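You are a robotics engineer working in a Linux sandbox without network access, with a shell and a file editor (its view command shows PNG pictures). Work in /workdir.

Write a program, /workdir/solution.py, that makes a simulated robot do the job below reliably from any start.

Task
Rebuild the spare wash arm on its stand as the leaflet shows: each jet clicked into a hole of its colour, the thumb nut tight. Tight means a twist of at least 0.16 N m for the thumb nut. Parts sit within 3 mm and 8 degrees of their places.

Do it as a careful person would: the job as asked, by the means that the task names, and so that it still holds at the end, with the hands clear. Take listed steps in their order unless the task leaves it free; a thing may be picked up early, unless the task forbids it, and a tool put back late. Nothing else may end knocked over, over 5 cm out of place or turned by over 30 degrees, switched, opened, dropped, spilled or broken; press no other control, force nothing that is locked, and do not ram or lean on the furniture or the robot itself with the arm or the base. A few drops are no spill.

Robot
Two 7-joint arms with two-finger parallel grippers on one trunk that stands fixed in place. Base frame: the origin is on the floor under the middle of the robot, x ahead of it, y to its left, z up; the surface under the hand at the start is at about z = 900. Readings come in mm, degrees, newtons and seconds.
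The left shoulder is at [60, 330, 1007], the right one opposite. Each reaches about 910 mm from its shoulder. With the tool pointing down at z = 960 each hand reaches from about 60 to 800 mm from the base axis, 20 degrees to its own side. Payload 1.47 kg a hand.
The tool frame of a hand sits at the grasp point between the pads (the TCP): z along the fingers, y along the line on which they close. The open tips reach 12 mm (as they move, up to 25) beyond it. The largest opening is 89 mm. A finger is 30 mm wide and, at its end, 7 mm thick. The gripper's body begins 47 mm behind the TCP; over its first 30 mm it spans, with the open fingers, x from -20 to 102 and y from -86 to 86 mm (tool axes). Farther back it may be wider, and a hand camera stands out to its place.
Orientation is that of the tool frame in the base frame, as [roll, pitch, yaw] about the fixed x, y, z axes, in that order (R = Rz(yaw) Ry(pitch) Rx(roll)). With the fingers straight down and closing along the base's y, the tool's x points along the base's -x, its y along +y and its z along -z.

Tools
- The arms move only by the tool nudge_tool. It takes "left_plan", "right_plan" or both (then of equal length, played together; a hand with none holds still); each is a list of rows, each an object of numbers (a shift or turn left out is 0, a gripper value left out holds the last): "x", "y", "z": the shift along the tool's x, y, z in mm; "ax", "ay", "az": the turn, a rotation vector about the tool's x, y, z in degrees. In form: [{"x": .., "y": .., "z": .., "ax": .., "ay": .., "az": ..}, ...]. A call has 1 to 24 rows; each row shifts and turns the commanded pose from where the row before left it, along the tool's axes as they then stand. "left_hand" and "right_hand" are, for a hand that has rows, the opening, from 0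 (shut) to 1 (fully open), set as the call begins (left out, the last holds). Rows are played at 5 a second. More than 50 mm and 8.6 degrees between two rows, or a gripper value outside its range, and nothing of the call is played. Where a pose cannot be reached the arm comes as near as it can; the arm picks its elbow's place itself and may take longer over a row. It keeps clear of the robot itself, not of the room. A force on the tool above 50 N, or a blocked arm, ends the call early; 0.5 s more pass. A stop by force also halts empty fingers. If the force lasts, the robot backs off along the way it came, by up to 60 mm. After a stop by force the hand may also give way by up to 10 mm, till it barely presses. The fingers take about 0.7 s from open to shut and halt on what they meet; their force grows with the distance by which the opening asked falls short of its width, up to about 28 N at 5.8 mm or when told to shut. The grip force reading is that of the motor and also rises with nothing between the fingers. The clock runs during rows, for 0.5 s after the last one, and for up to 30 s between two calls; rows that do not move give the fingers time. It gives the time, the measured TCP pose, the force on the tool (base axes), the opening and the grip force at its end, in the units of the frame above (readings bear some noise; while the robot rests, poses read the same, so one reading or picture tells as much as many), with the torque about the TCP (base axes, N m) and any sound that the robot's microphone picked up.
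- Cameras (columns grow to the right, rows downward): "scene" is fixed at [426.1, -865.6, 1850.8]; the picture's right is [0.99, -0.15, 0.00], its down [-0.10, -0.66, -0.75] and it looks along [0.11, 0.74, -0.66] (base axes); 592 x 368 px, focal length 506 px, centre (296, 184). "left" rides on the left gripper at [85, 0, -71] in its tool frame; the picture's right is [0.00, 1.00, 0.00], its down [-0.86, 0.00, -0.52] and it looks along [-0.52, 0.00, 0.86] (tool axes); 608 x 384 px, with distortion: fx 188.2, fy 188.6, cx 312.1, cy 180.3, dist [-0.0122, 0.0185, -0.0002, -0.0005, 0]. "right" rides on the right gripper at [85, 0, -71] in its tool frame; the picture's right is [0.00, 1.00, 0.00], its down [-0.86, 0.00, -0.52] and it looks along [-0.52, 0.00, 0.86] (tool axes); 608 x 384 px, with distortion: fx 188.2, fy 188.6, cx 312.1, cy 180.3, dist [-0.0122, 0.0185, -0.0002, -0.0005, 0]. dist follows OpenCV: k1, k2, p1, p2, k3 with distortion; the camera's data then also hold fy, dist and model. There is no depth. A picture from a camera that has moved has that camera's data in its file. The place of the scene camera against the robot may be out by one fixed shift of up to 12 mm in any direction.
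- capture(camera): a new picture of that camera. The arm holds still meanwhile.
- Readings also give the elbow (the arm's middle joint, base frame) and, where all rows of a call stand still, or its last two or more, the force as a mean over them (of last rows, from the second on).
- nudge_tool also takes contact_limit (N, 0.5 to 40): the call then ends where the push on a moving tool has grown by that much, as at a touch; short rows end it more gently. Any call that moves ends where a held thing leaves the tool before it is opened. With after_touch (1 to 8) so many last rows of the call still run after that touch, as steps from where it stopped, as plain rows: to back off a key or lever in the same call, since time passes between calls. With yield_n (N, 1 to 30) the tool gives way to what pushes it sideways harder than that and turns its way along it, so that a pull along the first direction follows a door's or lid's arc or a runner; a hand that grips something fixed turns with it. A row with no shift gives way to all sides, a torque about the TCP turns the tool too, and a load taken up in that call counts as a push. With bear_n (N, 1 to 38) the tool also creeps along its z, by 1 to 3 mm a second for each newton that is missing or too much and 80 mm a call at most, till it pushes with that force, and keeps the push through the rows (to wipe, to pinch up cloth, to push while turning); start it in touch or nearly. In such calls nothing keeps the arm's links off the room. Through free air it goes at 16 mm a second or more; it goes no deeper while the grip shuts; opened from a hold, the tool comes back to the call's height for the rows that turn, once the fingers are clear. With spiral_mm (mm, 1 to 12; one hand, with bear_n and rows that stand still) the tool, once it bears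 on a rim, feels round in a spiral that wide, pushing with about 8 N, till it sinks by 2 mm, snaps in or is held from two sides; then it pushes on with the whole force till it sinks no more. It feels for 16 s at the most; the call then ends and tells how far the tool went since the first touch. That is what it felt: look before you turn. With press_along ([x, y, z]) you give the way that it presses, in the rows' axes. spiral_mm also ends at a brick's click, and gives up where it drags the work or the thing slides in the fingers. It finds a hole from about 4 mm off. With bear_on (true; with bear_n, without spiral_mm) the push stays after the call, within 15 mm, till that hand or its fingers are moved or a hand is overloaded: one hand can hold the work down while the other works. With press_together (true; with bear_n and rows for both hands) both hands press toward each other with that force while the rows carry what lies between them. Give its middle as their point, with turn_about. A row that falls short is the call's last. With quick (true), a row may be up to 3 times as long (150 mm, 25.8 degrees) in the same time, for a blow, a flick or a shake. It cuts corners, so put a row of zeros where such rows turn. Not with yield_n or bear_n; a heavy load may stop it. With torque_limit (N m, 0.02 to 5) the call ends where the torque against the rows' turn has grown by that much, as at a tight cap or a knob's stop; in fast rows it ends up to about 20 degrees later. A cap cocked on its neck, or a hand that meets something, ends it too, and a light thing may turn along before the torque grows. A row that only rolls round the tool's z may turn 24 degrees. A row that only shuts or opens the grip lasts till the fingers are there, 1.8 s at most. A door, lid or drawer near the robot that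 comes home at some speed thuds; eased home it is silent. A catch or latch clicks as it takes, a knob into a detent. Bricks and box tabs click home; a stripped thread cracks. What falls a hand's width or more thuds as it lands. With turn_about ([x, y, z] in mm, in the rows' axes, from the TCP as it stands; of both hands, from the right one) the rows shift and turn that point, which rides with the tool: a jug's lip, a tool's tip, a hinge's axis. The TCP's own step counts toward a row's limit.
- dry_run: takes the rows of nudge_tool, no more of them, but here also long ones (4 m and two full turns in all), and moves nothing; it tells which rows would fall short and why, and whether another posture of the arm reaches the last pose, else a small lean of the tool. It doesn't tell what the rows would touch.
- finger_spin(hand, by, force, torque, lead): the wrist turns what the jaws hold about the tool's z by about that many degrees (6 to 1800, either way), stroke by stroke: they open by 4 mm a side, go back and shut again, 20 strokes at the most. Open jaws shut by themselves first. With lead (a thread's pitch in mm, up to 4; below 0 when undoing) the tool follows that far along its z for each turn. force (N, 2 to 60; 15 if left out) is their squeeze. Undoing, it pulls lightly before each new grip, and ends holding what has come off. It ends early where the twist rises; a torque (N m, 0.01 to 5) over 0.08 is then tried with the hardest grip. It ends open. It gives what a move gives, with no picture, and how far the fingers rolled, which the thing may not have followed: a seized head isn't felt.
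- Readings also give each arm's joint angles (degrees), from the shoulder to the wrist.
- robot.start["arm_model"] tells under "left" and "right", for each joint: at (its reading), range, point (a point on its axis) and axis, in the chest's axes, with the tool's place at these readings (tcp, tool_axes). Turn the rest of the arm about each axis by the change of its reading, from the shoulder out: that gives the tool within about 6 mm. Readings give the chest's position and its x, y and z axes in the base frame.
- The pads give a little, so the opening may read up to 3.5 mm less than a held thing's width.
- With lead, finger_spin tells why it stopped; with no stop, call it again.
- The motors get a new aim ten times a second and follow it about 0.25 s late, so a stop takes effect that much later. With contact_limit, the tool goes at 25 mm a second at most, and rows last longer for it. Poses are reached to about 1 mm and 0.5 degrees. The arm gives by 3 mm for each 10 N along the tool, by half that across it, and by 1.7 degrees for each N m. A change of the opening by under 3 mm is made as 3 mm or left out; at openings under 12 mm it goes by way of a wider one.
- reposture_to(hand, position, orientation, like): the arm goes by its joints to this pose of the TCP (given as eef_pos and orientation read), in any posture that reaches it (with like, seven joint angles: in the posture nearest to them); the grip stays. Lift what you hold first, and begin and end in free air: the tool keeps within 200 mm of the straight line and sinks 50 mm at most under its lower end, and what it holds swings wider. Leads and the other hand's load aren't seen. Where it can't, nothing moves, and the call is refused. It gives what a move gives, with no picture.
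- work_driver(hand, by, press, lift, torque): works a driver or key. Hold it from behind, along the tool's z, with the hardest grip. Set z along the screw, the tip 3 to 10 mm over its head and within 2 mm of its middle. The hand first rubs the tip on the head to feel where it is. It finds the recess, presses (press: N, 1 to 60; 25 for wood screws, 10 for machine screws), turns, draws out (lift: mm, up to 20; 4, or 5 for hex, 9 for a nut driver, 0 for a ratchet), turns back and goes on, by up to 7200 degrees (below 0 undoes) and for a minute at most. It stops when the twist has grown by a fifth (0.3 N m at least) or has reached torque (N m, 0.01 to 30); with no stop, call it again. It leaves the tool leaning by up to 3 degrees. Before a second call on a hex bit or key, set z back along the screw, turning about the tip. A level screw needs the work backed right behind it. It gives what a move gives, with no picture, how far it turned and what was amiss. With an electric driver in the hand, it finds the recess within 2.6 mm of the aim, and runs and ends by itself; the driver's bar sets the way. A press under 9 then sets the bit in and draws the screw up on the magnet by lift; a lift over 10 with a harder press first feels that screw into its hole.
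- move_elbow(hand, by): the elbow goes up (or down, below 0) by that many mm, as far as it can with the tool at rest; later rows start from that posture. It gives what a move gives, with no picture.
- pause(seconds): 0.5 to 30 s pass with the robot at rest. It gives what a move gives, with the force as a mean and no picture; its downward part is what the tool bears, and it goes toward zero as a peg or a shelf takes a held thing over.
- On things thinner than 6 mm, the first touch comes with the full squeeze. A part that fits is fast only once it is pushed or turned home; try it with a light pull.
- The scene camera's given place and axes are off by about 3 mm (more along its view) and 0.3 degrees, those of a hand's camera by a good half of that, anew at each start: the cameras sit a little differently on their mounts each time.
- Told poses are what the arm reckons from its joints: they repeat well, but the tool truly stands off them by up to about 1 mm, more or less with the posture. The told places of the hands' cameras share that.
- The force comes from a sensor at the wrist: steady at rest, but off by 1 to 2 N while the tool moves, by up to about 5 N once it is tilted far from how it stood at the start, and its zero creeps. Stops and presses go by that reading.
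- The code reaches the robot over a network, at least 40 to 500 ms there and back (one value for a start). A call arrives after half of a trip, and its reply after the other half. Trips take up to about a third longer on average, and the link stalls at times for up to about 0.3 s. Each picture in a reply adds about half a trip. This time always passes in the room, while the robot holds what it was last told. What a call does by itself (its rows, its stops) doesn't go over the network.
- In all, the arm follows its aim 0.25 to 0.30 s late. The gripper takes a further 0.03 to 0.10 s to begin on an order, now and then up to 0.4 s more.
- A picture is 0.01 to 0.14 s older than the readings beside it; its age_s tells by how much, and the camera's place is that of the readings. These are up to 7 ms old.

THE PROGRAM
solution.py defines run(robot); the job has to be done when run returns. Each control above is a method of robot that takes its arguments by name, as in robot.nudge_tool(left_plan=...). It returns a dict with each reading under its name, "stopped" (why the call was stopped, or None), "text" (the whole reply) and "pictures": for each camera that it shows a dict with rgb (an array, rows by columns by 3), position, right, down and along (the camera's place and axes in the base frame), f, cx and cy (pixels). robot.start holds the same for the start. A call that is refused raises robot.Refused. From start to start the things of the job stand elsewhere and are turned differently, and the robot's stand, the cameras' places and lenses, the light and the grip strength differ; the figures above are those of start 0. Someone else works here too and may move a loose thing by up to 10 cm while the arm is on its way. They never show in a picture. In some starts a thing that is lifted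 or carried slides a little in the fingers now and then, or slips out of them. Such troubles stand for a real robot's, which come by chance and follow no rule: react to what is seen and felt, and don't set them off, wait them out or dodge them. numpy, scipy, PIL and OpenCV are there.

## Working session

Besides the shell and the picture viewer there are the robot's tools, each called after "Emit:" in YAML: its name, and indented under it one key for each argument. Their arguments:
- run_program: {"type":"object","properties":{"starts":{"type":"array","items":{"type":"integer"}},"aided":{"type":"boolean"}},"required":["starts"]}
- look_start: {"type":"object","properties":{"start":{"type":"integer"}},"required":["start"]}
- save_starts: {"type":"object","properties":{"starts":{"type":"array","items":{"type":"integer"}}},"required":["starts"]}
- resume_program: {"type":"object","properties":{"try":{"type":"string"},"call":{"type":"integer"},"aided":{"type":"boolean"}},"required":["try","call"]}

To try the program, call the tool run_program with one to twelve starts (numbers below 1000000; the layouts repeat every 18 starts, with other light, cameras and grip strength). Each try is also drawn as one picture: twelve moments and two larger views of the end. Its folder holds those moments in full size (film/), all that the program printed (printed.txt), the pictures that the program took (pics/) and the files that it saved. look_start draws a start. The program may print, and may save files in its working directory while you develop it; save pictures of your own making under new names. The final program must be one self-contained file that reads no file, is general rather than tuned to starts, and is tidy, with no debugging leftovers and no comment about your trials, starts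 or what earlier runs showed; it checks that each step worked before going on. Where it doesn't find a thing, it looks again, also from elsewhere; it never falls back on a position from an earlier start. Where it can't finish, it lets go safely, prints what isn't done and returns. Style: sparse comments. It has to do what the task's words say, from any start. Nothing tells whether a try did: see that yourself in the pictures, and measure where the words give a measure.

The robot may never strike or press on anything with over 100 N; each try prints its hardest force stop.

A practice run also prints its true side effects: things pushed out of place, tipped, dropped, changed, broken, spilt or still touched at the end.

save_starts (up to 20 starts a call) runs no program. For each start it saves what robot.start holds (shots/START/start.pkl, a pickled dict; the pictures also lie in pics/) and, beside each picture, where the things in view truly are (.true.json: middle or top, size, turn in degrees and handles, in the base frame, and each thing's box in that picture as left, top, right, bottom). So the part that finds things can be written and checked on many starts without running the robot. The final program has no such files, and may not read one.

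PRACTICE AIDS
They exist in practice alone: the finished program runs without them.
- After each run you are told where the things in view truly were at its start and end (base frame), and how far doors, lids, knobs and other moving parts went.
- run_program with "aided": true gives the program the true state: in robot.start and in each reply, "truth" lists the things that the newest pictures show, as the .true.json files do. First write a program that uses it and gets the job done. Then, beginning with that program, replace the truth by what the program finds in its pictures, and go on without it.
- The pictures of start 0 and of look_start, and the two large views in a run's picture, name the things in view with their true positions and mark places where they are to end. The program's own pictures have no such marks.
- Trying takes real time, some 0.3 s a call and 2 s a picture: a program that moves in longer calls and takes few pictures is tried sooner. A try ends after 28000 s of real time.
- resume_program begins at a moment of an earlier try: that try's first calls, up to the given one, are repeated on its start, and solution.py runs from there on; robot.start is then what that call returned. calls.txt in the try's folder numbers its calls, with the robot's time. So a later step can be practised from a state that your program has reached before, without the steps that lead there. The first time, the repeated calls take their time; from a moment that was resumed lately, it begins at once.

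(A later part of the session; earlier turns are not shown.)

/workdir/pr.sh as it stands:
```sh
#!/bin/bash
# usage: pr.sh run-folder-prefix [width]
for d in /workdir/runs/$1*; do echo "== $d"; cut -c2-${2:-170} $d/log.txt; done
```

Emit:
run_program:
  starts: [137,138,139,140,141,142,143,144,147,149,152,153]
  aided: true

```text
start 137: the program ran to its end; ended at 951 s after 670 calls; force stops 0; side effects: none; picture: runs/028_start137/film.png
truly, at the start (base frame, mm): spindle stand middle [569.0, 2.0, 959.0], turned -176.0 degrees; bearing ring middle [541.0, 186.0, 906.0], turned 47.0 degrees; spare wash arm middle [433.0, 150.0, 913.0], turned -93.0 degrees; hub bush middle [648.0, 316.0, 920.0], turned -79.0 degrees; rinse rose middle [633.0, 392.0, 911.0], turned -79.0 degrees; thumb nut middle [545.0, 377.0, 913.0], turned -79.0 degrees; spray jet middle [555.0, -298.0, 920.0], turned -92.0 degrees; spray jet middle [602.0, -244.0, 920.0], turned -92.0 degrees; spray jet middle [467.0, -247.0, 914.0], turned 173.0 degrees; spray jet middle [600.0, -300.0, 920.0], turned -92.0 degrees; spray jet middle [647.0, -245.0, 920.0], turned -92.0 degrees; spray jet middle [510.0, -296.0, 920.0], turned -92.0 degrees; spray jet middle [645.0, -301.0, 920.0], turned -92.0 degrees; spray jet middle [492.0, -127.0, 909.0], turned -163.0 degrees; jet tray middle [579.0, -271.0, 910.0], turned -92.0 degrees
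truly, at the end (base frame, mm): spindle stand middle [569.0, 2.0, 959.0], turned -176.0 degrees; bearing ring middle [570.0, 2.0, 946.0], turned 78.0 degrees; spare wash arm middle [570.0, 3.0, 965.0], turned -78.0 degrees; hub bush middle [570.0, 3.0, 974.0], turned -111.0 degrees; rinse rose middle [570.0, 2.0, 997.0], turned -75.0 degrees; thumb nut middle [570.0, 2.0, 1014.0], turned -110.0 degrees; spray jet middle [581.0, -51.0, 975.0], turned -83.0 degrees; spray jet middle [559.0, 57.0, 975.0], turned -92.0 degrees; spray jet middle [597.0, -129.0, 975.0], turned -137.0 degrees; spray jet middle [535.0, 174.0, 975.0], turned -95.0 degrees; spray jet middle [551.0, 96.0, 975.0], turned -93.0 degrees; spray jet middle [589.0, -90.0, 975.0], turned -82.0 degrees; spray jet middle [543.0, 135.0, 975.0], turned -88.0 degrees; spray jet middle [605.0, -169.0, 975.0], turned -94.0 degrees; hub parts tray middle [596.0, 346.0, 911.0], turned -79.0 degrees; jet tray middle [579.0, -271.0, 910.0], turned -92.0 degrees
#57 t105 AGAIN bearing ring
#66 t119 AGAIN bearing ring
#670 t951 END

start 138: the program ran to its end; ended at 976 s after 721 calls; force stops 0; side effects: none; picture: runs/028_start138/film.png
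truly, at the start (base frame, mm): spindle stand middle [587.0, 55.0, 959.0], turned 75.0 degrees; bearing ring middle [596.0, 198.0, 906.0], turned -104.0 degrees; spare wash arm middle [436.0, 21.0, 913.0], turned 86.0 degrees; hub bush middle [640.0, 304.0, 920.0], turned -93.0 degrees; rinse rose middle [644.0, 382.0, 911.0], turned -93.0 degrees; thumb nut middle [554.0, 388.0, 913.0], turned -93.0 degrees; spray jet middle [552.0, -299.0, 921.0], turned -87.0 degrees; spray jet middle [609.0, -126.0, 909.0], turned -128.0 degrees; spray jet middle [557.0, -131.0, 909.0], turned 98.0 degrees; spray jet middle [597.0, -297.0, 921.0], turned -87.0 degrees; spray jet middle [640.0, -239.0, 921.0], turned -87.0 degrees; spray jet middle [507.0, -301.0, 921.0], turned -87.0 degrees; spray jet middle [642.0, -295.0, 921.0], turned -87.0 degrees; spray jet middle [599.0, -184.0, 909.0], turned 56.0 degrees; jet tray middle [573.0, -270.0, 910.0], turned -87.0 degrees
truly, at the end (base frame, mm): spindle stand middle [587.0, 55.0, 959.0], turned 75.0 degrees; spare wash arm middle [587.0, 54.0, 965.0], turned 120.0 degrees; rinse rose middle [587.0, 55.0, 997.0], turned -155.0 degrees; thumb nut middle [587.0, 54.0, 1014.0], turned 66.0 degrees; spray jet middle [615.0, 7.0, 975.0], turned -58.0 degrees; spray jet middle [635.0, -28.0, 975.0], turned -122.0 degrees; spray jet middle [557.0, -131.0, 909.0], turned 98.0 degrees; spray jet middle [597.0, -297.0, 921.0], turned -87.0 degrees; spray jet middle [538.0, 137.0, 976.0], turned -72.0 degrees; spray jet middle [559.0, 102.0, 976.0], turned -57.0 degrees; spray jet middle [642.0, -295.0, 921.0], turned -87.0 degrees; spray jet middle [599.0, -184.0, 909.0], turned 56.0 degrees; hub parts tray middle [597.0, 346.0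, 911.0], turned -93.0 degrees; jet tray middle [573.0, -270.0, 910.0], turned -87.0 degrees
Stopped, as a blue jet does not go in. Not done: red jet, yellow jet, blue jet, blue jet, yellow jet, red jet.
#721 t976 END

start 139: the program ran to its end; ended at 1088 s after 724 calls; force stops 0; side effects: none; picture: runs/028_start139/film.png
truly, at the start (base frame, mm): spindle stand middle [635.0, 24.0, 959.0], turned -86.0 degrees; bearing ring middle [595.0, 171.0, 906.0], turned -44.0 degrees; spare wash arm middle [476.0, 36.0, 913.0], turned -103.0 degrees; hub bush middle [679.0, 314.0, 920.0], turned -85.0 degrees; rinse rose middle [673.0, 392.0, 911.0], turned -85.0 degrees; thumb nut middle [583.0, 386.0, 913.0], turned -85.0 degrees; spray jet middle [608.0, -298.0, 921.0], turned -90.0 degrees; spray jet middle [646.0, -185.0, 909.0], turned 167.0 degrees; spray jet middle [671.0, -146.0, 909.0], turned -146.0 degrees; spray jet middle [653.0, -298.0, 921.0], turned -90.0 degrees; spray jet middle [698.0, -242.0, 921.0], turned -90.0 degrees; spray jet middle [563.0, -298.0, 921.0], turned -90.0 degrees; spray jet middle [698.0, -298.0, 921.0], turned -90.0 degrees; spray jet middle [607.0, -137.0, 909.0], turned -164.0 degrees; jet tray middle [630.0, -270.0, 910.0], turned -90.0 degrees
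truly, at the end (base frame, mm): spindle stand middle [636.0, 24.0, 959.0], turned -86.0 degrees; spare wash arm middle [636.0, 25.0, 965.0], turned -60.0 degrees; hub bush middle [636.0, 25.0, 974.0], turned -112.0 degrees; rinse rose middle [636.0, 24.0, 997.0], turned -165.0 degrees; thumb nut middle [636.0, 25.0, 1014.0], turned -113.0 degrees; spray jet middle [609.0, 73.0, 975.0], turned -58.0 degrees; spray jet middle [683.0, -58.0, 975.0], turned -152.0 degrees; spray jet middle [703.0, -93.0, 975.0], turned -104.0 degrees; spray jet middle [550.0, 177.0, 975.0], turned -61.0 degrees; spray jet middle [589.0, 108.0, 975.0], turned -74.0 degrees; spray jet middle [663.0, -23.0, 975.0], turned -62.0 degrees; spray jet middle [570.0, 142.0, 975.0], turned -59.0 degrees; spray jet middle [722.0, -127.0, 975.0], turned -88.0 degrees; hub parts tray middle [631.0, 350.0, 911.0], turned -85.0 degrees; jet tray middle [630.0, -270.0, 910.0], turned -90.0 degrees
#493 t779 LOST yellow [ 675.8 -141.8 909.3]
#724 t1088 END

start 140: the program ran to its end; ended at 1079 s after 640 calls; force stops 0; side effects: none; picture: runs/028_start140/film.png
truly, at the start (base frame, mm): spindle stand middle [592.0, 21.0, 959.0], turned -81.0 degrees; bearing ring middle [538.0, 300.0, 910.0], turned -95.0 degrees; spare wash arm middle [428.0, 75.0, 913.0], turned -93.0 degrees; hub bush middle [628.0, 292.0, 920.0], turned -95.0 degrees; rinse rose middle [634.0, 370.0, 911.0], turned -95.0 degrees; thumb nut middle [545.0, 379.0, 913.0], turned -95.0 degrees; spray jet middle [558.0, -298.0, 920.0], turned -90.0 degrees; spray jet middle [617.0, -151.0, 909.0], turned -59.0 degrees; spray jet middle [468.0, -219.0, 909.0], turned -32.0 degrees; spray jet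 middle [603.0, -298.0, 920.0], turned -90.0 degrees; spray jet middle [648.0, -242.0, 920.0], turned -90.0 degrees; spray jet middle [513.0, -298.0, 920.0], turned -90.0 degrees; spray jet middle [648.0, -298.0, 920.0], turned -90.0 degrees; spray jet middle [522.0, -183.0, 909.0], turned -166.0 degrees; jet tray middle [580.0, -270.0, 910.0], turned -90.0 degrees; hub parts tray middle [586.0, 336.0, 911.0], turned -95.0 degrees
truly, at the end (base frame, mm): spindle stand middle [593.0, 20.0, 959.0], turned -81.0 degrees; spare wash arm middle [593.0, 21.0, 965.0], turned -61.0 degrees; hub bush middle [593.0, 21.0, 974.0], turned -122.0 degrees; rinse rose middle [593.0, 21.0, 997.0], turned -162.0 degrees; thumb nut middle [592.0, 21.0, 1014.0], turned 69.0 degrees; spray jet middle [566.0, 69.0, 975.0], turned -58.0 degrees; spray jet middle [639.0, -62.0, 975.0], turned -123.0 degrees; spray jet middle [528.0, 139.0, 975.0], turned -175.0 degrees; spray jet middle [509.0, 174.0, 975.0], turned -62.0 degrees; spray jet middle [547.0, 104.0, 975.0], turned -75.0 degrees; spray jet middle [619.0, -27.0, 975.0], turned -63.0 degrees; spray jet middle [658.0, -97.0, 975.0], turned -62.0 degrees; spray jet middle [677.0, -132.0, 975.0], turned -105.0 degrees; hub parts tray middle [586.0, 336.0, 911.0], turned -95.0 degrees; jet tray middle [580.0, -270.0, 910.0], turned -90.0 degrees
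#452 t775 LOST yellow [ 463.8 -215.9 908.8]
#640 t1079 END

start 141: the program ran to its end; ended at 1032 s after 644 calls; force stops 0; side effects: none; picture: runs/028_start141/film.png
truly, at the start (base frame, mm): spindle stand middle [640.0, 119.0, 959.0], turned -3.0 degrees; bearing ring middle [605.0, 353.0, 910.0], turned -94.0 degrees; spare wash arm middle [474.0, 135.0, 913.0], turned -90.0 degrees; hub bush middle [695.0, 347.0, 920.0], turned -94.0 degrees; rinse rose middle [700.0, 425.0, 911.0], turned -94.0 degrees; thumb nut middle [610.0, 433.0, 913.0], turned -94.0 degrees; spray jet middle [608.0, -248.0, 920.0], turned -90.0 degrees; spray jet middle [616.0, -124.0, 909.0], turned -4.0 degrees; spray jet middle [572.0, -91.0, 909.0], turned 77.0 degrees; spray jet middle [653.0, -248.0, 920.0], turned -90.0 degrees; spray jet middle [698.0, -192.0, 920.0], turned -90.0 degrees; spray jet middle [563.0, -248.0, 920.0], turned -90.0 degrees; spray jet middle [698.0, -248.0, 920.0], turned -90.0 degrees; spray jet middle [523.0, -187.0, 909.0], turned -89.0 degrees; jet tray middle [630.0, -220.0, 910.0], turned -90.0 degrees
truly, at the end (base frame, mm): spindle stand middle [640.0, 119.0, 959.0], turned -3.0 degrees; bearing ring middle [640.0, 118.0, 946.0], turned -127.0 degrees; spare wash arm middle [640.0, 119.0, 965.0], turned -76.0 degrees; hub bush middle [640.0, 118.0, 974.0], turned -122.0 degrees; rinse rose middle [640.0, 118.0, 997.0], turned -156.0 degrees; thumb nut middle [639.0, 119.0, 1014.0], turned -125.0 degrees; spray jet middle [627.0, 172.0, 975.0], turned -90.0 degrees; spray jet middle [662.0, 26.0, 975.0], turned 179.0 degrees; spray jet middle [672.0, -12.0, 975.0], turned -123.0 degrees; spray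 jet middle [598.0, 289.0, 975.0], turned -76.0 degrees; spray jet middle [617.0, 211.0, 975.0], turned -74.0 degrees; spray jet middle [653.0, 65.0, 975.0], turned -93.0 degrees; spray jet middle [608.0, 250.0, 975.0], turned -77.0 degrees; spray jet middle [681.0, -51.0, 975.0], turned -91.0 degrees; hub parts tray middle [652.0, 390.0, 911.0], turned -94.0 degrees
#644 t1032 END

start 142: the program ran to its end; ended at 1048 s after 706 calls; force stops 0; side effects: none; picture: runs/028_start142/film.png
truly, at the start (base frame, mm): spindle stand middle [594.0, 50.0, 959.0], turned -35.0 degrees; bearing ring middle [531.0, 338.0, 910.0], turned 155.0 degrees; spare wash arm middle [517.0, 224.0, 913.0], turned -10.0 degrees; hub bush middle [617.0, 363.0, 920.0], turned -86.0 degrees; rinse rose middle [611.0, 440.0, 911.0], turned -86.0 degrees; thumb nut middle [521.0, 436.0, 913.0], turned -86.0 degrees; spray jet middle [608.0, -248.0, 920.0], turned -90.0 degrees; spray jet middle [521.0, -135.0, 909.0], turned -59.0 degrees; spray jet middle [640.0, -80.0, 909.0], turned -33.0 degrees; spray jet middle [653.0, -248.0, 920.0], turned -90.0 degrees; spray jet middle [698.0, -192.0, 920.0], turned -90.0 degrees; spray jet middle [563.0, -248.0, 920.0], turned -90.0 degrees; spray jet middle [698.0, -248.0, 920.0], turned -90.0 degrees; spray jet middle [598.0, -123.0, 909.0], turned 71.0 degrees; label drawer middle [351.0, 0.0, 771.0], slid to 0.0 (shut 0.0, open 240.0); hub parts tray middle [569.0, 399.0, 911.0], turned -86.0 degrees
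truly, at the end (base frame, mm): spindle stand middle [594.0, 50.0, 959.0], turned -35.0 degrees; spare wash arm middle [594.0, 50.0, 965.0], turned -110.0 degrees; rinse rose middle [594.0, 50.0, 997.0], turned 155.0 degrees; thumb nut middle [594.0, 50.0, 1014.0], turned -127.0 degrees; spray jet middle [614.0, 102.0, 975.0], turned -123.0 degrees; spray jet middle [561.0, -39.0, 975.0], turned -157.0 degrees; spray jet middle [547.0, -77.0, 975.0], turned 161.0 degrees; spray jet middle [655.0, 214.0, 975.0], turned -81.0 degrees; spray jet middle [627.0, 139.0, 975.0], turned -123.0 degrees; spray jet middle [575.0, -2.0, 975.0], turned -127.0 degrees; spray jet middle [641.0, 177.0, 975.0], turned -65.0 degrees; spray jet middle [533.0, -114.0, 975.0], turned 146.0 degrees; hub parts tray middle [569.0, 399.0, 911.0], turned -86.0 degrees
truly, parts that move: label drawer slides from 0 (shut) to 240 (open) mm: 0 at the start, 0 to 0 on the way, 0 at the end
#706 t1048 END

start 143: the program ran to its end; ended at 1131 s after 683 calls; force stops 0; side effects: none; picture: runs/028_start143/film.png
truly, at the start (base frame, mm): spindle stand middle [590.0, 30.0, 959.0], turned -90.0 degrees; bearing ring middle [562.0, 156.0, 906.0], turned -58.0 degrees; spare wash arm middle [450.0, 32.0, 913.0], turned -85.0 degrees; hub bush middle [666.0, 273.0, 920.0], turned -98.0 degrees; rinse rose middle [678.0, 350.0, 911.0], turned -98.0 degrees; thumb nut middle [589.0, 365.0, 913.0], turned -98.0 degrees; spray jet middle [558.0, -298.0, 921.0], turned -90.0 degrees; spray jet middle [530.0, -149.0, 909.0], turned -170.0 degrees; spray jet middle [570.0, -175.0, 909.0], turned -86.0 degrees; spray jet middle [603.0, -298.0, 921.0], turned -90.0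 degrees; spray jet middle [648.0, -242.0, 921.0], turned -90.0 degrees; spray jet middle [513.0, -298.0, 921.0], turned -90.0 degrees; spray jet middle [648.0, -298.0, 921.0], turned -90.0 degrees; spray jet middle [489.0, -190.0, 909.0], turned 47.0 degrees; jet tray middle [580.0, -270.0, 910.0], turned -90.0 degrees
truly, at the end (base frame, mm): spindle stand middle [590.0, 30.0, 959.0], turned -90.0 degrees; bearing ring middle [591.0, 31.0, 946.0], turned -73.0 degrees; spare wash arm middle [591.0, 31.0, 965.0], turned -67.0 degrees; hub bush middle [591.0, 31.0, 974.0], turned -123.0 degrees; rinse rose middle [591.0, 31.0, 997.0], turned -175.0 degrees; thumb nut middle [590.0, 31.0, 1014.0], turned 89.0 degrees; spray jet middle [570.0, 81.0, 975.0], turned -65.0 degrees; spray jet middle [628.0, -57.0, 975.0], turned -94.0 degrees; spray jet middle [644.0, -94.0, 975.0], turned -113.0 degrees; spray jet middle [523.0, 192.0, 975.0], turned -68.0 degrees; spray jet middle [554.0, 118.0, 975.0], turned -80.0 degrees; spray jet middle [613.0, -20.0, 975.0], turned -67.0 degrees; spray jet middle [539.0, 155.0, 975.0], turned -65.0 degrees; spray jet middle [659.0, -131.0, 975.0], turned -128.0 degrees; jet tray middle [580.0, -270.0, 910.0], turned -90.0 degrees; hub parts tray middle [628.0, 319.0, 911.0], turned -98.0 degrees
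#575 t955 LOST red [ 483.8 -190.7 908.8]
#683 t1131 END

start 144: the program ran to its end; ended at 1183 s after 721 calls; force stops 0; side effects: none; picture: runs/028_start144/film.png
truly, at the start (base frame, mm): spindle stand middle [640.0, 106.0, 959.0], turned -87.0 degrees; bearing ring middle [589.0, 250.0, 906.0], turned 27.0 degrees; spare wash arm middle [495.0, 82.0, 913.0], turned -87.0 degrees; hub bush middle [675.0, 350.0, 920.0], turned -90.0 degrees; rinse rose middle [675.0, 428.0, 911.0], turned -90.0 degrees; thumb nut middle [585.0, 430.0, 913.0], turned -90.0 degrees; spray jet middle [607.0, -246.0, 920.0], turned -91.0 degrees; spray jet middle [585.0, -89.0, 909.0], turned -143.0 degrees; spray jet middle [593.0, -124.0, 909.0], turned 97.0 degrees; spray jet middle [652.0, -247.0, 920.0], turned -91.0 degrees; spray jet middle [699.0, -192.0, 920.0], turned -91.0 degrees; spray jet middle [562.0, -245.0, 920.0], turned -91.0 degrees; spray jet middle [697.0, -248.0, 920.0], turned -91.0 degrees; spray jet middle [642.0, -136.0, 909.0], turned -28.0 degrees; jet tray middle [631.0, -218.0, 910.0], turned -91.0 degrees
truly, at the end (base frame, mm): spindle stand middle [628.0, 9.0, 959.0], turned -85.0 degrees; spare wash arm middle [629.0, 9.0, 965.0], turned -60.0 degrees; hub bush middle [629.0, 9.0, 974.0], turned -121.0 degrees; rinse rose middle [629.0, 9.0, 997.0], turned -158.0 degrees; thumb nut middle [628.0, 10.0, 1014.0], turned -130.0 degrees; spray jet middle [601.0, 57.0, 975.0], turned -75.0 degrees; spray jet middle [676.0, -73.0, 975.0], turned -102.0 degrees; spray jet middle [696.0, -108.0, 975.0], turned 134.0 degrees; spray jet middle [541.0, 161.0, 975.0], turned -76.0 degrees; spray jet middle [581.0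, 92.0, 975.0], turned -59.0 degrees; spray jet middle [656.0, -38.0, 975.0], turned -77.0 degrees; spray jet middle [561.0, 126.0, 975.0], turned -61.0 degrees; spray jet middle [716.0, -142.0, 975.0], turned -57.0 degrees; hub parts tray middle [630.0, 390.0, 911.0], turned -90.0 degrees
#721 t1183 END

start 147: the program ran to its end; ended at 1213 s after 745 calls; force stops 0; side effects: none; picture: runs/028_start147/film.png
truly, at the start (base frame, mm): spindle stand middle [642.0, -30.0, 959.0], turned -93.0 degrees; bearing ring middle [613.0, 234.0, 910.0], turned -2.0 degrees; spare wash arm middle [484.0, -33.0, 913.0], turned -84.0 degrees; hub bush middle [678.0, 256.0, 920.0], turned -79.0 degrees; rinse rose middle [664.0, 333.0, 911.0], turned -79.0 degrees; thumb nut middle [575.0, 318.0, 913.0], turned -79.0 degrees; spray jet middle [608.0, -348.0, 920.0], turned -90.0 degrees; spray jet middle [660.0, -261.0, 916.0], turned -96.0 degrees; spray jet middle [630.0, -204.0, 909.0], turned -74.0 degrees; spray jet middle [653.0, -348.0, 920.0], turned -90.0 degrees; spray jet middle [698.0, -292.0, 920.0], turned -90.0 degrees; spray jet middle [563.0, -348.0, 920.0], turned -90.0 degrees; spray jet middle [698.0, -348.0, 920.0], turned -90.0 degrees; spray jet middle [509.0, -328.0, 909.0], turned -171.0 degrees; hub parts tray middle [627.0, 287.0, 911.0], turned -79.0 degrees
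truly, at the end (base frame, mm): spindle stand middle [643.0, -31.0, 959.0], turned -93.0 degrees; spare wash arm middle [644.0, -31.0, 965.0], turned -59.0 degrees; rinse rose middle [644.0, -31.0, 997.0], turned -80.0 degrees; thumb nut middle [643.0, -30.0, 1014.0], turned -168.0 degrees; spray jet middle [616.0, 17.0, 975.0], turned -73.0 degrees; spray jet middle [693.0, -112.0, 975.0], turned 63.0 degrees; spray jet middle [713.0, -147.0, 975.0], turned -145.0 degrees; spray jet middle [555.0, 120.0, 974.0], turned -75.0 degrees; spray jet middle [596.0, 51.0, 975.0], turned -68.0 degrees; spray jet middle [672.0, -78.0, 975.0], turned -60.0 degrees; spray jet middle [575.0, 85.0, 975.0], turned -61.0 degrees; spray jet middle [734.0, -181.0, 975.0], turned -102.0 degrees; jet tray middle [630.0, -320.0, 910.0], turned -90.0 degrees; hub parts tray middle [627.0, 287.0, 911.0], turned -79.0 degrees
truly, parts that move: label drawer slides from 0 (shut) to 240 (open) mm: 0 at the start, 0 to 0 on the way, 0 at the end
#101 t170 AGAIN wash arm
#357 t643 SLIPPED
#745 t1213 END

start 149: the program ran to its end; ended at 1148 s after 696 calls; force stops 0; side effects: none; picture: runs/028_start149/film.png
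truly, at the start (base frame, mm): spindle stand middle [592.0, 32.0, 959.0], turned -100.0 degrees; bearing ring middle [541.0, 180.0, 906.0], turned -31.0 degrees; spare wash arm middle [425.0, 26.0, 913.0], turned -97.0 degrees; hub bush middle [648.0, 295.0, 920.0], turned -90.0 degrees; rinse rose middle [648.0, 373.0, 911.0], turned -90.0 degrees; thumb nut middle [558.0, 376.0, 913.0], turned -90.0 degrees; spray jet middle [543.0, -298.0, 921.0], turned -89.0 degrees; spray jet middle [494.0, -212.0, 915.0], turned -103.0 degrees; spray jet middle [587.0, -210.0, 915.0], turned 94.0 degrees; spray jet middle [588.0, -297.0, 921.0], turned -89.0 degrees; spray jet middle [632.0, -240.0, 921.0], turned -89.0 degrees; spray jet middle [498.0, -299.0, 921.0], turned -89.0 degrees; spray jet middle [633.0, -296.0, 921.0], turned -89.0 degrees; spray jet middle [603.0, -161.0, 909.0], turned 62.0 degrees; jet tray middle [565.0, -269.0, 910.0], turned -89.0 degrees; hub parts tray middle [603.0, 335.0, 911.0], turned -90.0 degrees
truly, at the end (base frame, mm): spindle stand middle [592.0, 32.0, 959.0], turned -100.0 degrees; spare wash arm middle [593.0, 33.0, 965.0], turned -61.0 degrees; hub bush middle [593.0, 33.0, 974.0], turned -118.0 degrees; rinse rose middle [593.0, 32.0, 997.0], turned -155.0 degrees; thumb nut middle [592.0, 33.0, 1014.0], turned -125.0 degrees; spray jet middle [619.0, -15.0, 975.0], turned -62.0 degrees; spray jet middle [638.0, -51.0, 975.0], turned -93.0 degrees; spray jet middle [657.0, -86.0, 975.0], turned -2.0 degrees; spray jet middle [509.0, 187.0, 975.0], turned -61.0 degrees; spray jet middle [547.0, 116.0, 975.0], turned -75.0 degrees; spray jet middle [566.0, 81.0, 975.0], turned -58.0 degrees; spray jet middle [528.0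, 151.0, 975.0], turned -60.0 degrees; spray jet middle [676.0, -121.0, 975.0], turned -105.0 degrees; hub parts tray middle [603.0, 335.0, 911.0], turned -90.0 degrees; jet tray middle [565.0, -270.0, 910.0], turned -89.0 degrees
#696 t1148 END

start 152: the program ran to its end; ended at 956 s after 679 calls; force stops 0; side effects: none; picture: runs/028_start152/film.png
truly, at the start (base frame, mm): spindle stand middle [591.0, 23.0, 959.0], turned -93.0 degrees; bearing ring middle [569.0, 166.0, 906.0], turned -145.0 degrees; spare wash arm middle [440.0, 16.0, 913.0], turned -90.0 degrees; hub bush middle [655.0, 285.0, 920.0], turned -87.0 degrees; rinse rose middle [651.0, 363.0, 911.0], turned -87.0 degrees; thumb nut middle [561.0, 360.0, 913.0], turned -87.0 degrees; spray jet middle [558.0, -298.0, 920.0], turned -90.0 degrees; spray jet middle [614.0, -166.0, 909.0], turned -92.0 degrees; spray jet middle [485.0, -129.0, 909.0], turned 128.0 degrees; spray jet middle [603.0, -298.0, 920.0], turned -90.0 degrees; spray jet middle [648.0, -242.0, 920.0], turned -90.0 degrees; spray jet middle [513.0, -298.0, 920.0], turned -90.0 degrees; spray jet middle [648.0, -298.0, 920.0], turned -90.0 degrees; spray jet middle [559.0, -179.0, 909.0], turned 113.0 degrees; jet tray middle [580.0, -270.0, 910.0], turned -90.0 degrees; hub parts tray middle [608.0, 323.0, 911.0], turned -87.0 degrees
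truly, at the end (base frame, mm): spindle stand middle [545.0, -25.0, 959.0], turned -93.0 degrees; bearing ring middle [545.0, -24.0, 946.0], turned -161.0 degrees; spare wash arm middle [545.0, -24.0, 965.0], turned -63.0 degrees; rinse rose middle [545.0, -24.0, 997.0], turned -126.0 degrees; thumb nut middle [545.0, -24.0, 1014.0], turned 62.0 degrees; spray jet middle [520.0, 25.0, 975.0], turned -64.0 degrees; spray jet middle [588.0, -108.0, 975.0], turned -153.0 degrees; spray jet middle [606.0, -144.0, 975.0], turned 177.0 degrees; spray jet middle [465.0, 132.0, 975.0], turned -72.0 degrees; spray jet middle [501.0, 61.0, 975.0], turned -78.0 degrees; spray jet middle [570.0, -73.0, 975.0], turned -78.0 degrees; spray jet middle [483.0, 96.0, 975.0], turned -70.0 degrees; spray jet middle [625.0, -180.0, 975.0], turned -138.0 degrees; hub parts tray middle [609.0, 322.0, 911.0], turned -87.0 degrees; jet tray middle [580.0, -270.0, 910.0], turned -90.0 degrees
#679 t956 END

start 153: the program ran to its end; ended at 1065 s after 708 calls; force stops 0; side effects: none; picture: runs/028_start153/film.png
truly, at the start (base frame, mm): spindle stand middle [647.0, 41.0, 959.0], turned -90.0 degrees; bearing ring middle [618.0, 190.0, 906.0], turned -152.0 degrees; spare wash arm middle [526.0, 168.0, 913.0], turned -90.0 degrees; hub bush middle [744.0, 295.0, 920.0], turned -95.0 degrees; rinse rose middle [751.0, 373.0, 911.0], turned -95.0 degrees; thumb nut middle [661.0, 382.0, 913.0], turned -95.0 degrees; spray jet middle [658.0, -298.0, 921.0], turned -90.0 degrees; spray jet middle [703.0, -242.0, 921.0], turned -90.0 degrees; spray jet middle [586.0, -187.0, 909.0], turned -62.0 degrees; spray jet middle [703.0, -298.0, 921.0], turned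 -90.0 degrees; spray jet middle [748.0, -242.0, 921.0], turned -90.0 degrees; spray jet middle [613.0, -298.0, 921.0], turned -90.0 degrees; spray jet middle [748.0, -298.0, 921.0], turned -90.0 degrees; spray jet middle [643.0, -188.0, 909.0], turned -32.0 degrees
truly, at the end (base frame, mm): spindle stand middle [647.0, 41.0, 959.0], turned -90.0 degrees; bearing ring middle [648.0, 41.0, 946.0], turned -162.0 degrees; spare wash arm middle [648.0, 41.0, 965.0], turned -69.0 degrees; hub bush middle [648.0, 41.0, 974.0], turned -120.0 degrees; rinse rose middle [648.0, 41.0, 997.0], turned -67.0 degrees; thumb nut middle [647.0, 42.0, 1014.0], turned -123.0 degrees; spray jet middle [668.0, -10.0, 975.0], turned -69.0 degrees; spray jet middle [628.0, 93.0, 975.0], turned -81.0 degrees; spray jet middle [697.0, -85.0, 975.0], turned -120.0 degrees; spray jet middle [585.0, 204.0, 975.0], turned -69.0 degrees; spray jet middle [614.0, 130.0, 975.0], turned -67.0 degrees; spray jet middle [683.0, -47.0, 975.0], turned -70.0 degrees; spray jet middle [599.0, 167.0, 975.0], turned -66.0 degrees; spray jet middle [712.0, -122.0, 975.0], turned -41.0 degrees
truly, parts that move: label drawer slides from 0 (shut) to 240 (open) mm: 0 at the start, 0 to 0 on the way, 0 at the end
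#196 t279 AGAIN thumb nut
#708 t1064 END
```

```bash
cd /workdir && ./pr.sh 028_start138 220 | tail -120
```

```text
485 t699 bar 5.77 [-0.5 -0.  0. ] 120.5 -0.12
485 t699 sits 55 0.96 [ 0.1 -0.1 0. ]
488 t702 bar 6.27 [0. 0.3 0. ] 120.44 -0.12
491 t706 bar 5.84 [-0.1 -0.1 0. ] 120.44 0.0
491 t706 sits 55 0.96 [-0.1 0.  0. ]
494 t709 bar 6.3 [0.1 0.3 0. ] 120.44 -0.12
497 t713 bar 5.77 [ 0. -0.2 0. ] 120.44 -0.24
497 t713 sits 55 0.96 [ 0.1 -0.3 0. ]
500 t716 bar 6.29 [0.1 0. 0. ] 120.5 0.0
503 t720 bar 5.81 [0.1 0.1 0. ] 120.38 -0.12
503 t720 sits 55 0.96 [-0.3 -0.1 0. ]
506 t723 bar 6.27 [0. 0.1 0. ] 120.5 -0.12
509 t726 bar 5.86 [ 0.2 -0.  0. ] 120.44 -0.12
509 t726 sits 55 0.96 [-0. -0.2 0. ]
512 t730 bar 6.34 [0.1 0.4 0. ] 120.5 0.0
515 t734 bar 5.87 [0.1 0.1 0. ] 120.5 0.0
515 t734 sits 55 0.96 [-0.1 0.1 0. ]
518 t737 bar 6.29 [0. 0.1 0. ] 120.5 -0.12
521 t741 bar 5.89 [-0.1 0.3 0. ] 120.44 -0.24
521 t741 sits 55 0.96 [-0.1 -0.3 0. ]
524 t744 bar 6.27 [0.1 0.1 0. ] 120.5 0.0
527 t748 bar 5.89 [0. 0.1 0. ] 120.44 0.0
527 t748 sits 55 0.96 [-0.1 -0.  0. ]
530 t751 bar 6.33 [0.3 0.1 0. ] 120.5 0.0
533 t755 bar 5.83 [0.2 0.1 0. ] 120.44 -0.12
533 t755 sits 55 0.96 [-0.1 -0.1 0. ]
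536 t758 bar 6.19 [-0.1 -0.  0. ] 120.44 -0.24
539 t762 bar 5.81 [ 0.2 -0.2 0. ] 120.44 -0.24
539 t762 sits 55 0.96 [ 0.1 -0.5 0. ]
542 t766 bar 6.19 [ 0.4 -0.4 0. ] 120.5 0.0
545 t769 bar 5.82 [0.2 0.1 0. ] 120.44 -0.12
545 t769 sits 55 0.96 [ 0.1 -0.3 0. ]
548 t772 bar 6.26 [0. 0.1 0. ] 120.44 -0.12
551 t776 bar 5.95 [0.1 0. 0. ] 120.44 0.0
551 t776 sits 55 0.96 [-0.2 0.  0. ]
554 t779 bar 6.36 [0.1 0.1 0. ] 120.5 0.0
557 t783 bar 5.85 [-0.1 0.1 0. ] 120.44 -0.12
557 t783 sits 55 0.96 [-0.2 -0.2 0. ]
560 t787 bar 6.37 [0. 0.3 0. ] 120.44 -0.12
563 t790 bar 5.88 [ 0.2 -0.  0. ] 120.44 -0.24
563 t790 sits 55 0.96 [ 0. -0.3 0. ]
566 t794 bar 6.28 [0.4 0.1 0. ] 120.5 0.0
569 t797 bar 5.9 [ 0.5 -0.  0. ] 120.44 -0.12
569 t797 sits 55 0.96 [-0. -0.2 0. ]
572 t801 bar 6.31 [0. 0.1 0. ] 120.5 0.0
575 t804 bar 5.84 [-0.1 0.1 0. ] 120.5 -0.12
575 t804 sits 55 0.96 [0.1 0. 0. ]
578 t808 bar 6.2 [ 0.1 -0.4 0. ] 120.44 0.0
581 t811 bar 5.87 [ 0. -0.1 0. ] 120.5 -0.12
581 t811 sits 55 0.96 [0. 0.1 0. ]
584 t815 bar 6.27 [0. 0.1 0. ] 120.5 -0.12
587 t818 bar 6.02 [ 0.2 -0.  0. ] 120.44 -0.12
587 t818 sits 55 0.96 [-0.2 -0.1 0. ]
590 t822 bar 6.3 [0.5 0.1 0. ] 120.5 0.0
593 t825 bar 5.81 [0.2 0.1 0. ] 120.44 -0.12
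593 t825 sits 55 0.96 [ 0. -0.1 0. ]
596 t829 bar 6.28 [0. 0.3 0. ] 120.5 -0.12
599 t832 bar 5.9 [ 0.2 -0.  0. ] 120.44 -0.12
599 t832 sits 55 0.96 [-0. -0. 0.]
602 t836 bar 6.2 [ 0. -0.2 0. ] 120.44 -0.12
605 t839 bar 5.93 [ 0. -0.1 0. ] 120.44 0.0
605 t839 sits 55 0.96 [-0.3 0.1 0. ]
608 t843 bar 6.21 [ 0.1 -0.2 0. ] 120.44 -0.12
611 t846 bar 5.89 [0.2 0.1 0. ] 120.44 -0.12
611 t846 sits 55 0.96 [-0.1 -0.  0. ]
614 t850 bar 6.28 [0.1 0. 0. ] 120.5 0.0
617 t853 bar 5.82 [ 0. -0.1 0. ] 120.5 0.0
617 t853 sits 55 0.96 [0. 0.1 0. ]
620 t857 bar 6.27 [0.1 0.1 0. ] 120.5 0.0
623 t860 bar 5.86 [0.1 0.1 0. ] 120.44 -0.12
623 t860 sits 55 0.96 [-0.2 -0.1 0. ]
626 t864 bar 6.21 [ 0. -0.4 0. ] 120.44 -0.12
629 t868 bar 5.77 [-0.1 0.1 0. ] 120.5 -0.12
629 t868 sits 55 0.96 [0.1 0.2 0. ]
632 t871 bar 6.29 [0. 0.3 0. ] 120.44 -0.12
635 t874 bar 5.85 [0. 0.1 0. ] 120.44 -0.12
635 t874 sits 55 0.96 [-0.1 -0.2 0. ]
638 t878 bar 6.26 [ 0. -0. 0.] 120.5 -0.12
641 t881 bar 5.85 [-0.1 -0.2 0. ] 120.44 -0.12
641 t881 sits 55 0.96 [-0. -0. 0.]
644 t885 bar 6.16 [ 0. -0.2 0. ] 120.44 -0.12
647 t888 bar 5.71 [0. 0.1 0. ] 120.44 -0.24
647 t888 sits 55 0.96 [-0. -0.3 0. ]
650 t892 bar 6.3 [0.1 0.1 0. ] 120.5 0.0
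653 t895 bar 5.84 [0. 0.4 0. ] 120.44 0.0
653 t895 sits 55 0.96 [-0.1 0.1 0. ]
656 t899 bar 6.3 [0.4 0.1 0. ] 120.5 0.0
659 t902 bar 5.84 [0.1 0.1 0. ] 120.5 -0.12
659 t902 sits 55 0.96 [-0.  0.1 0. ]
662 t906 bar 6.38 [0. 0.3 0. ] 120.5 -0.12
665 t909 bar 5.87 [0.2 0.3 0. ] 120.44 -0.24
665 t909 sits 55 0.96 [-0. -0.3 0. ]
668 t912 bar 6.32 [0. 0.3 0. ] 120.5 -0.12
671 t916 bar 5.82 [ 0.5 -0.1 0. ] 120.44 0.0
671 t916 sits 55 0.96 [-0.2 0.  0. ]
674 t919 bar 6.3 [0. 0.3 0. ] 120.5 -0.12
677 t923 bar 5.83 [0. 0.1 0. ] 120.44 -0.12
677 t923 sits 55 0.96 [-0. -0.1 0. ]
680 t926 bar 6.25 [ 0.4 -0.1 0. ] 120.5 0.0
683 t930 bar 5.93 [0.1 0.1 0. ] 120.44 -0.12
683 t930 sits 55 0.96 [-0. -0.2 0. ]
686 t934 bar 6.24 [0. 0.1 0. ] 120.44 -0.12
689 t937 bar 5.83 [ 0. -0.4 0. ] 120.44 -0.12
689 t937 sits 55 0.96 [-0.1 -0.1 0. ]
692 t941 bar 6.26 [-0.1 0.1 0. ] 120.44 -0.12
695 t944 bar 5.85 [0.1 0.5 0. ] 120.44 -0.12
695 t944 sits 55 0.96 [-0.1 -0.2 0. ]
698 t948 bar 6.32 [0.1 0.3 0. ] 120.44 -0.12
701 t951 bar 5.83 [ 0. -0. 0.] 120.5 -0.12
701 t951 sits 55 0.96 [-0. -0.1 0. ]
704 t954 bar 6.3 [0.2 0.4 0. ] 120.5 0.0
707 t958 bar 5.93 [0.4 0.1 0. ] 120.44 -0.12
707 t958 sits 55 0.96 [-0.1 0.1 0. ]
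710 t961 bar 6.37 [0.1 0.4 0. ] 120.5 0.0
713 t965 bar 5.85 [-0.1 0.1 0. ] 120.38 -0.12
713 t965 sits 55 0.96 [-0.1 -0.2 0. ]
716 t968 bar 6.33 [0. 0.1 0. ] 120.5 0.0
719 t972 bar 5.89 [-0.1 -0.  0. ] 120.5 -0.12
719 t972 sits 55 0.96 [-0. -0. 0.]
721 t976 END
```

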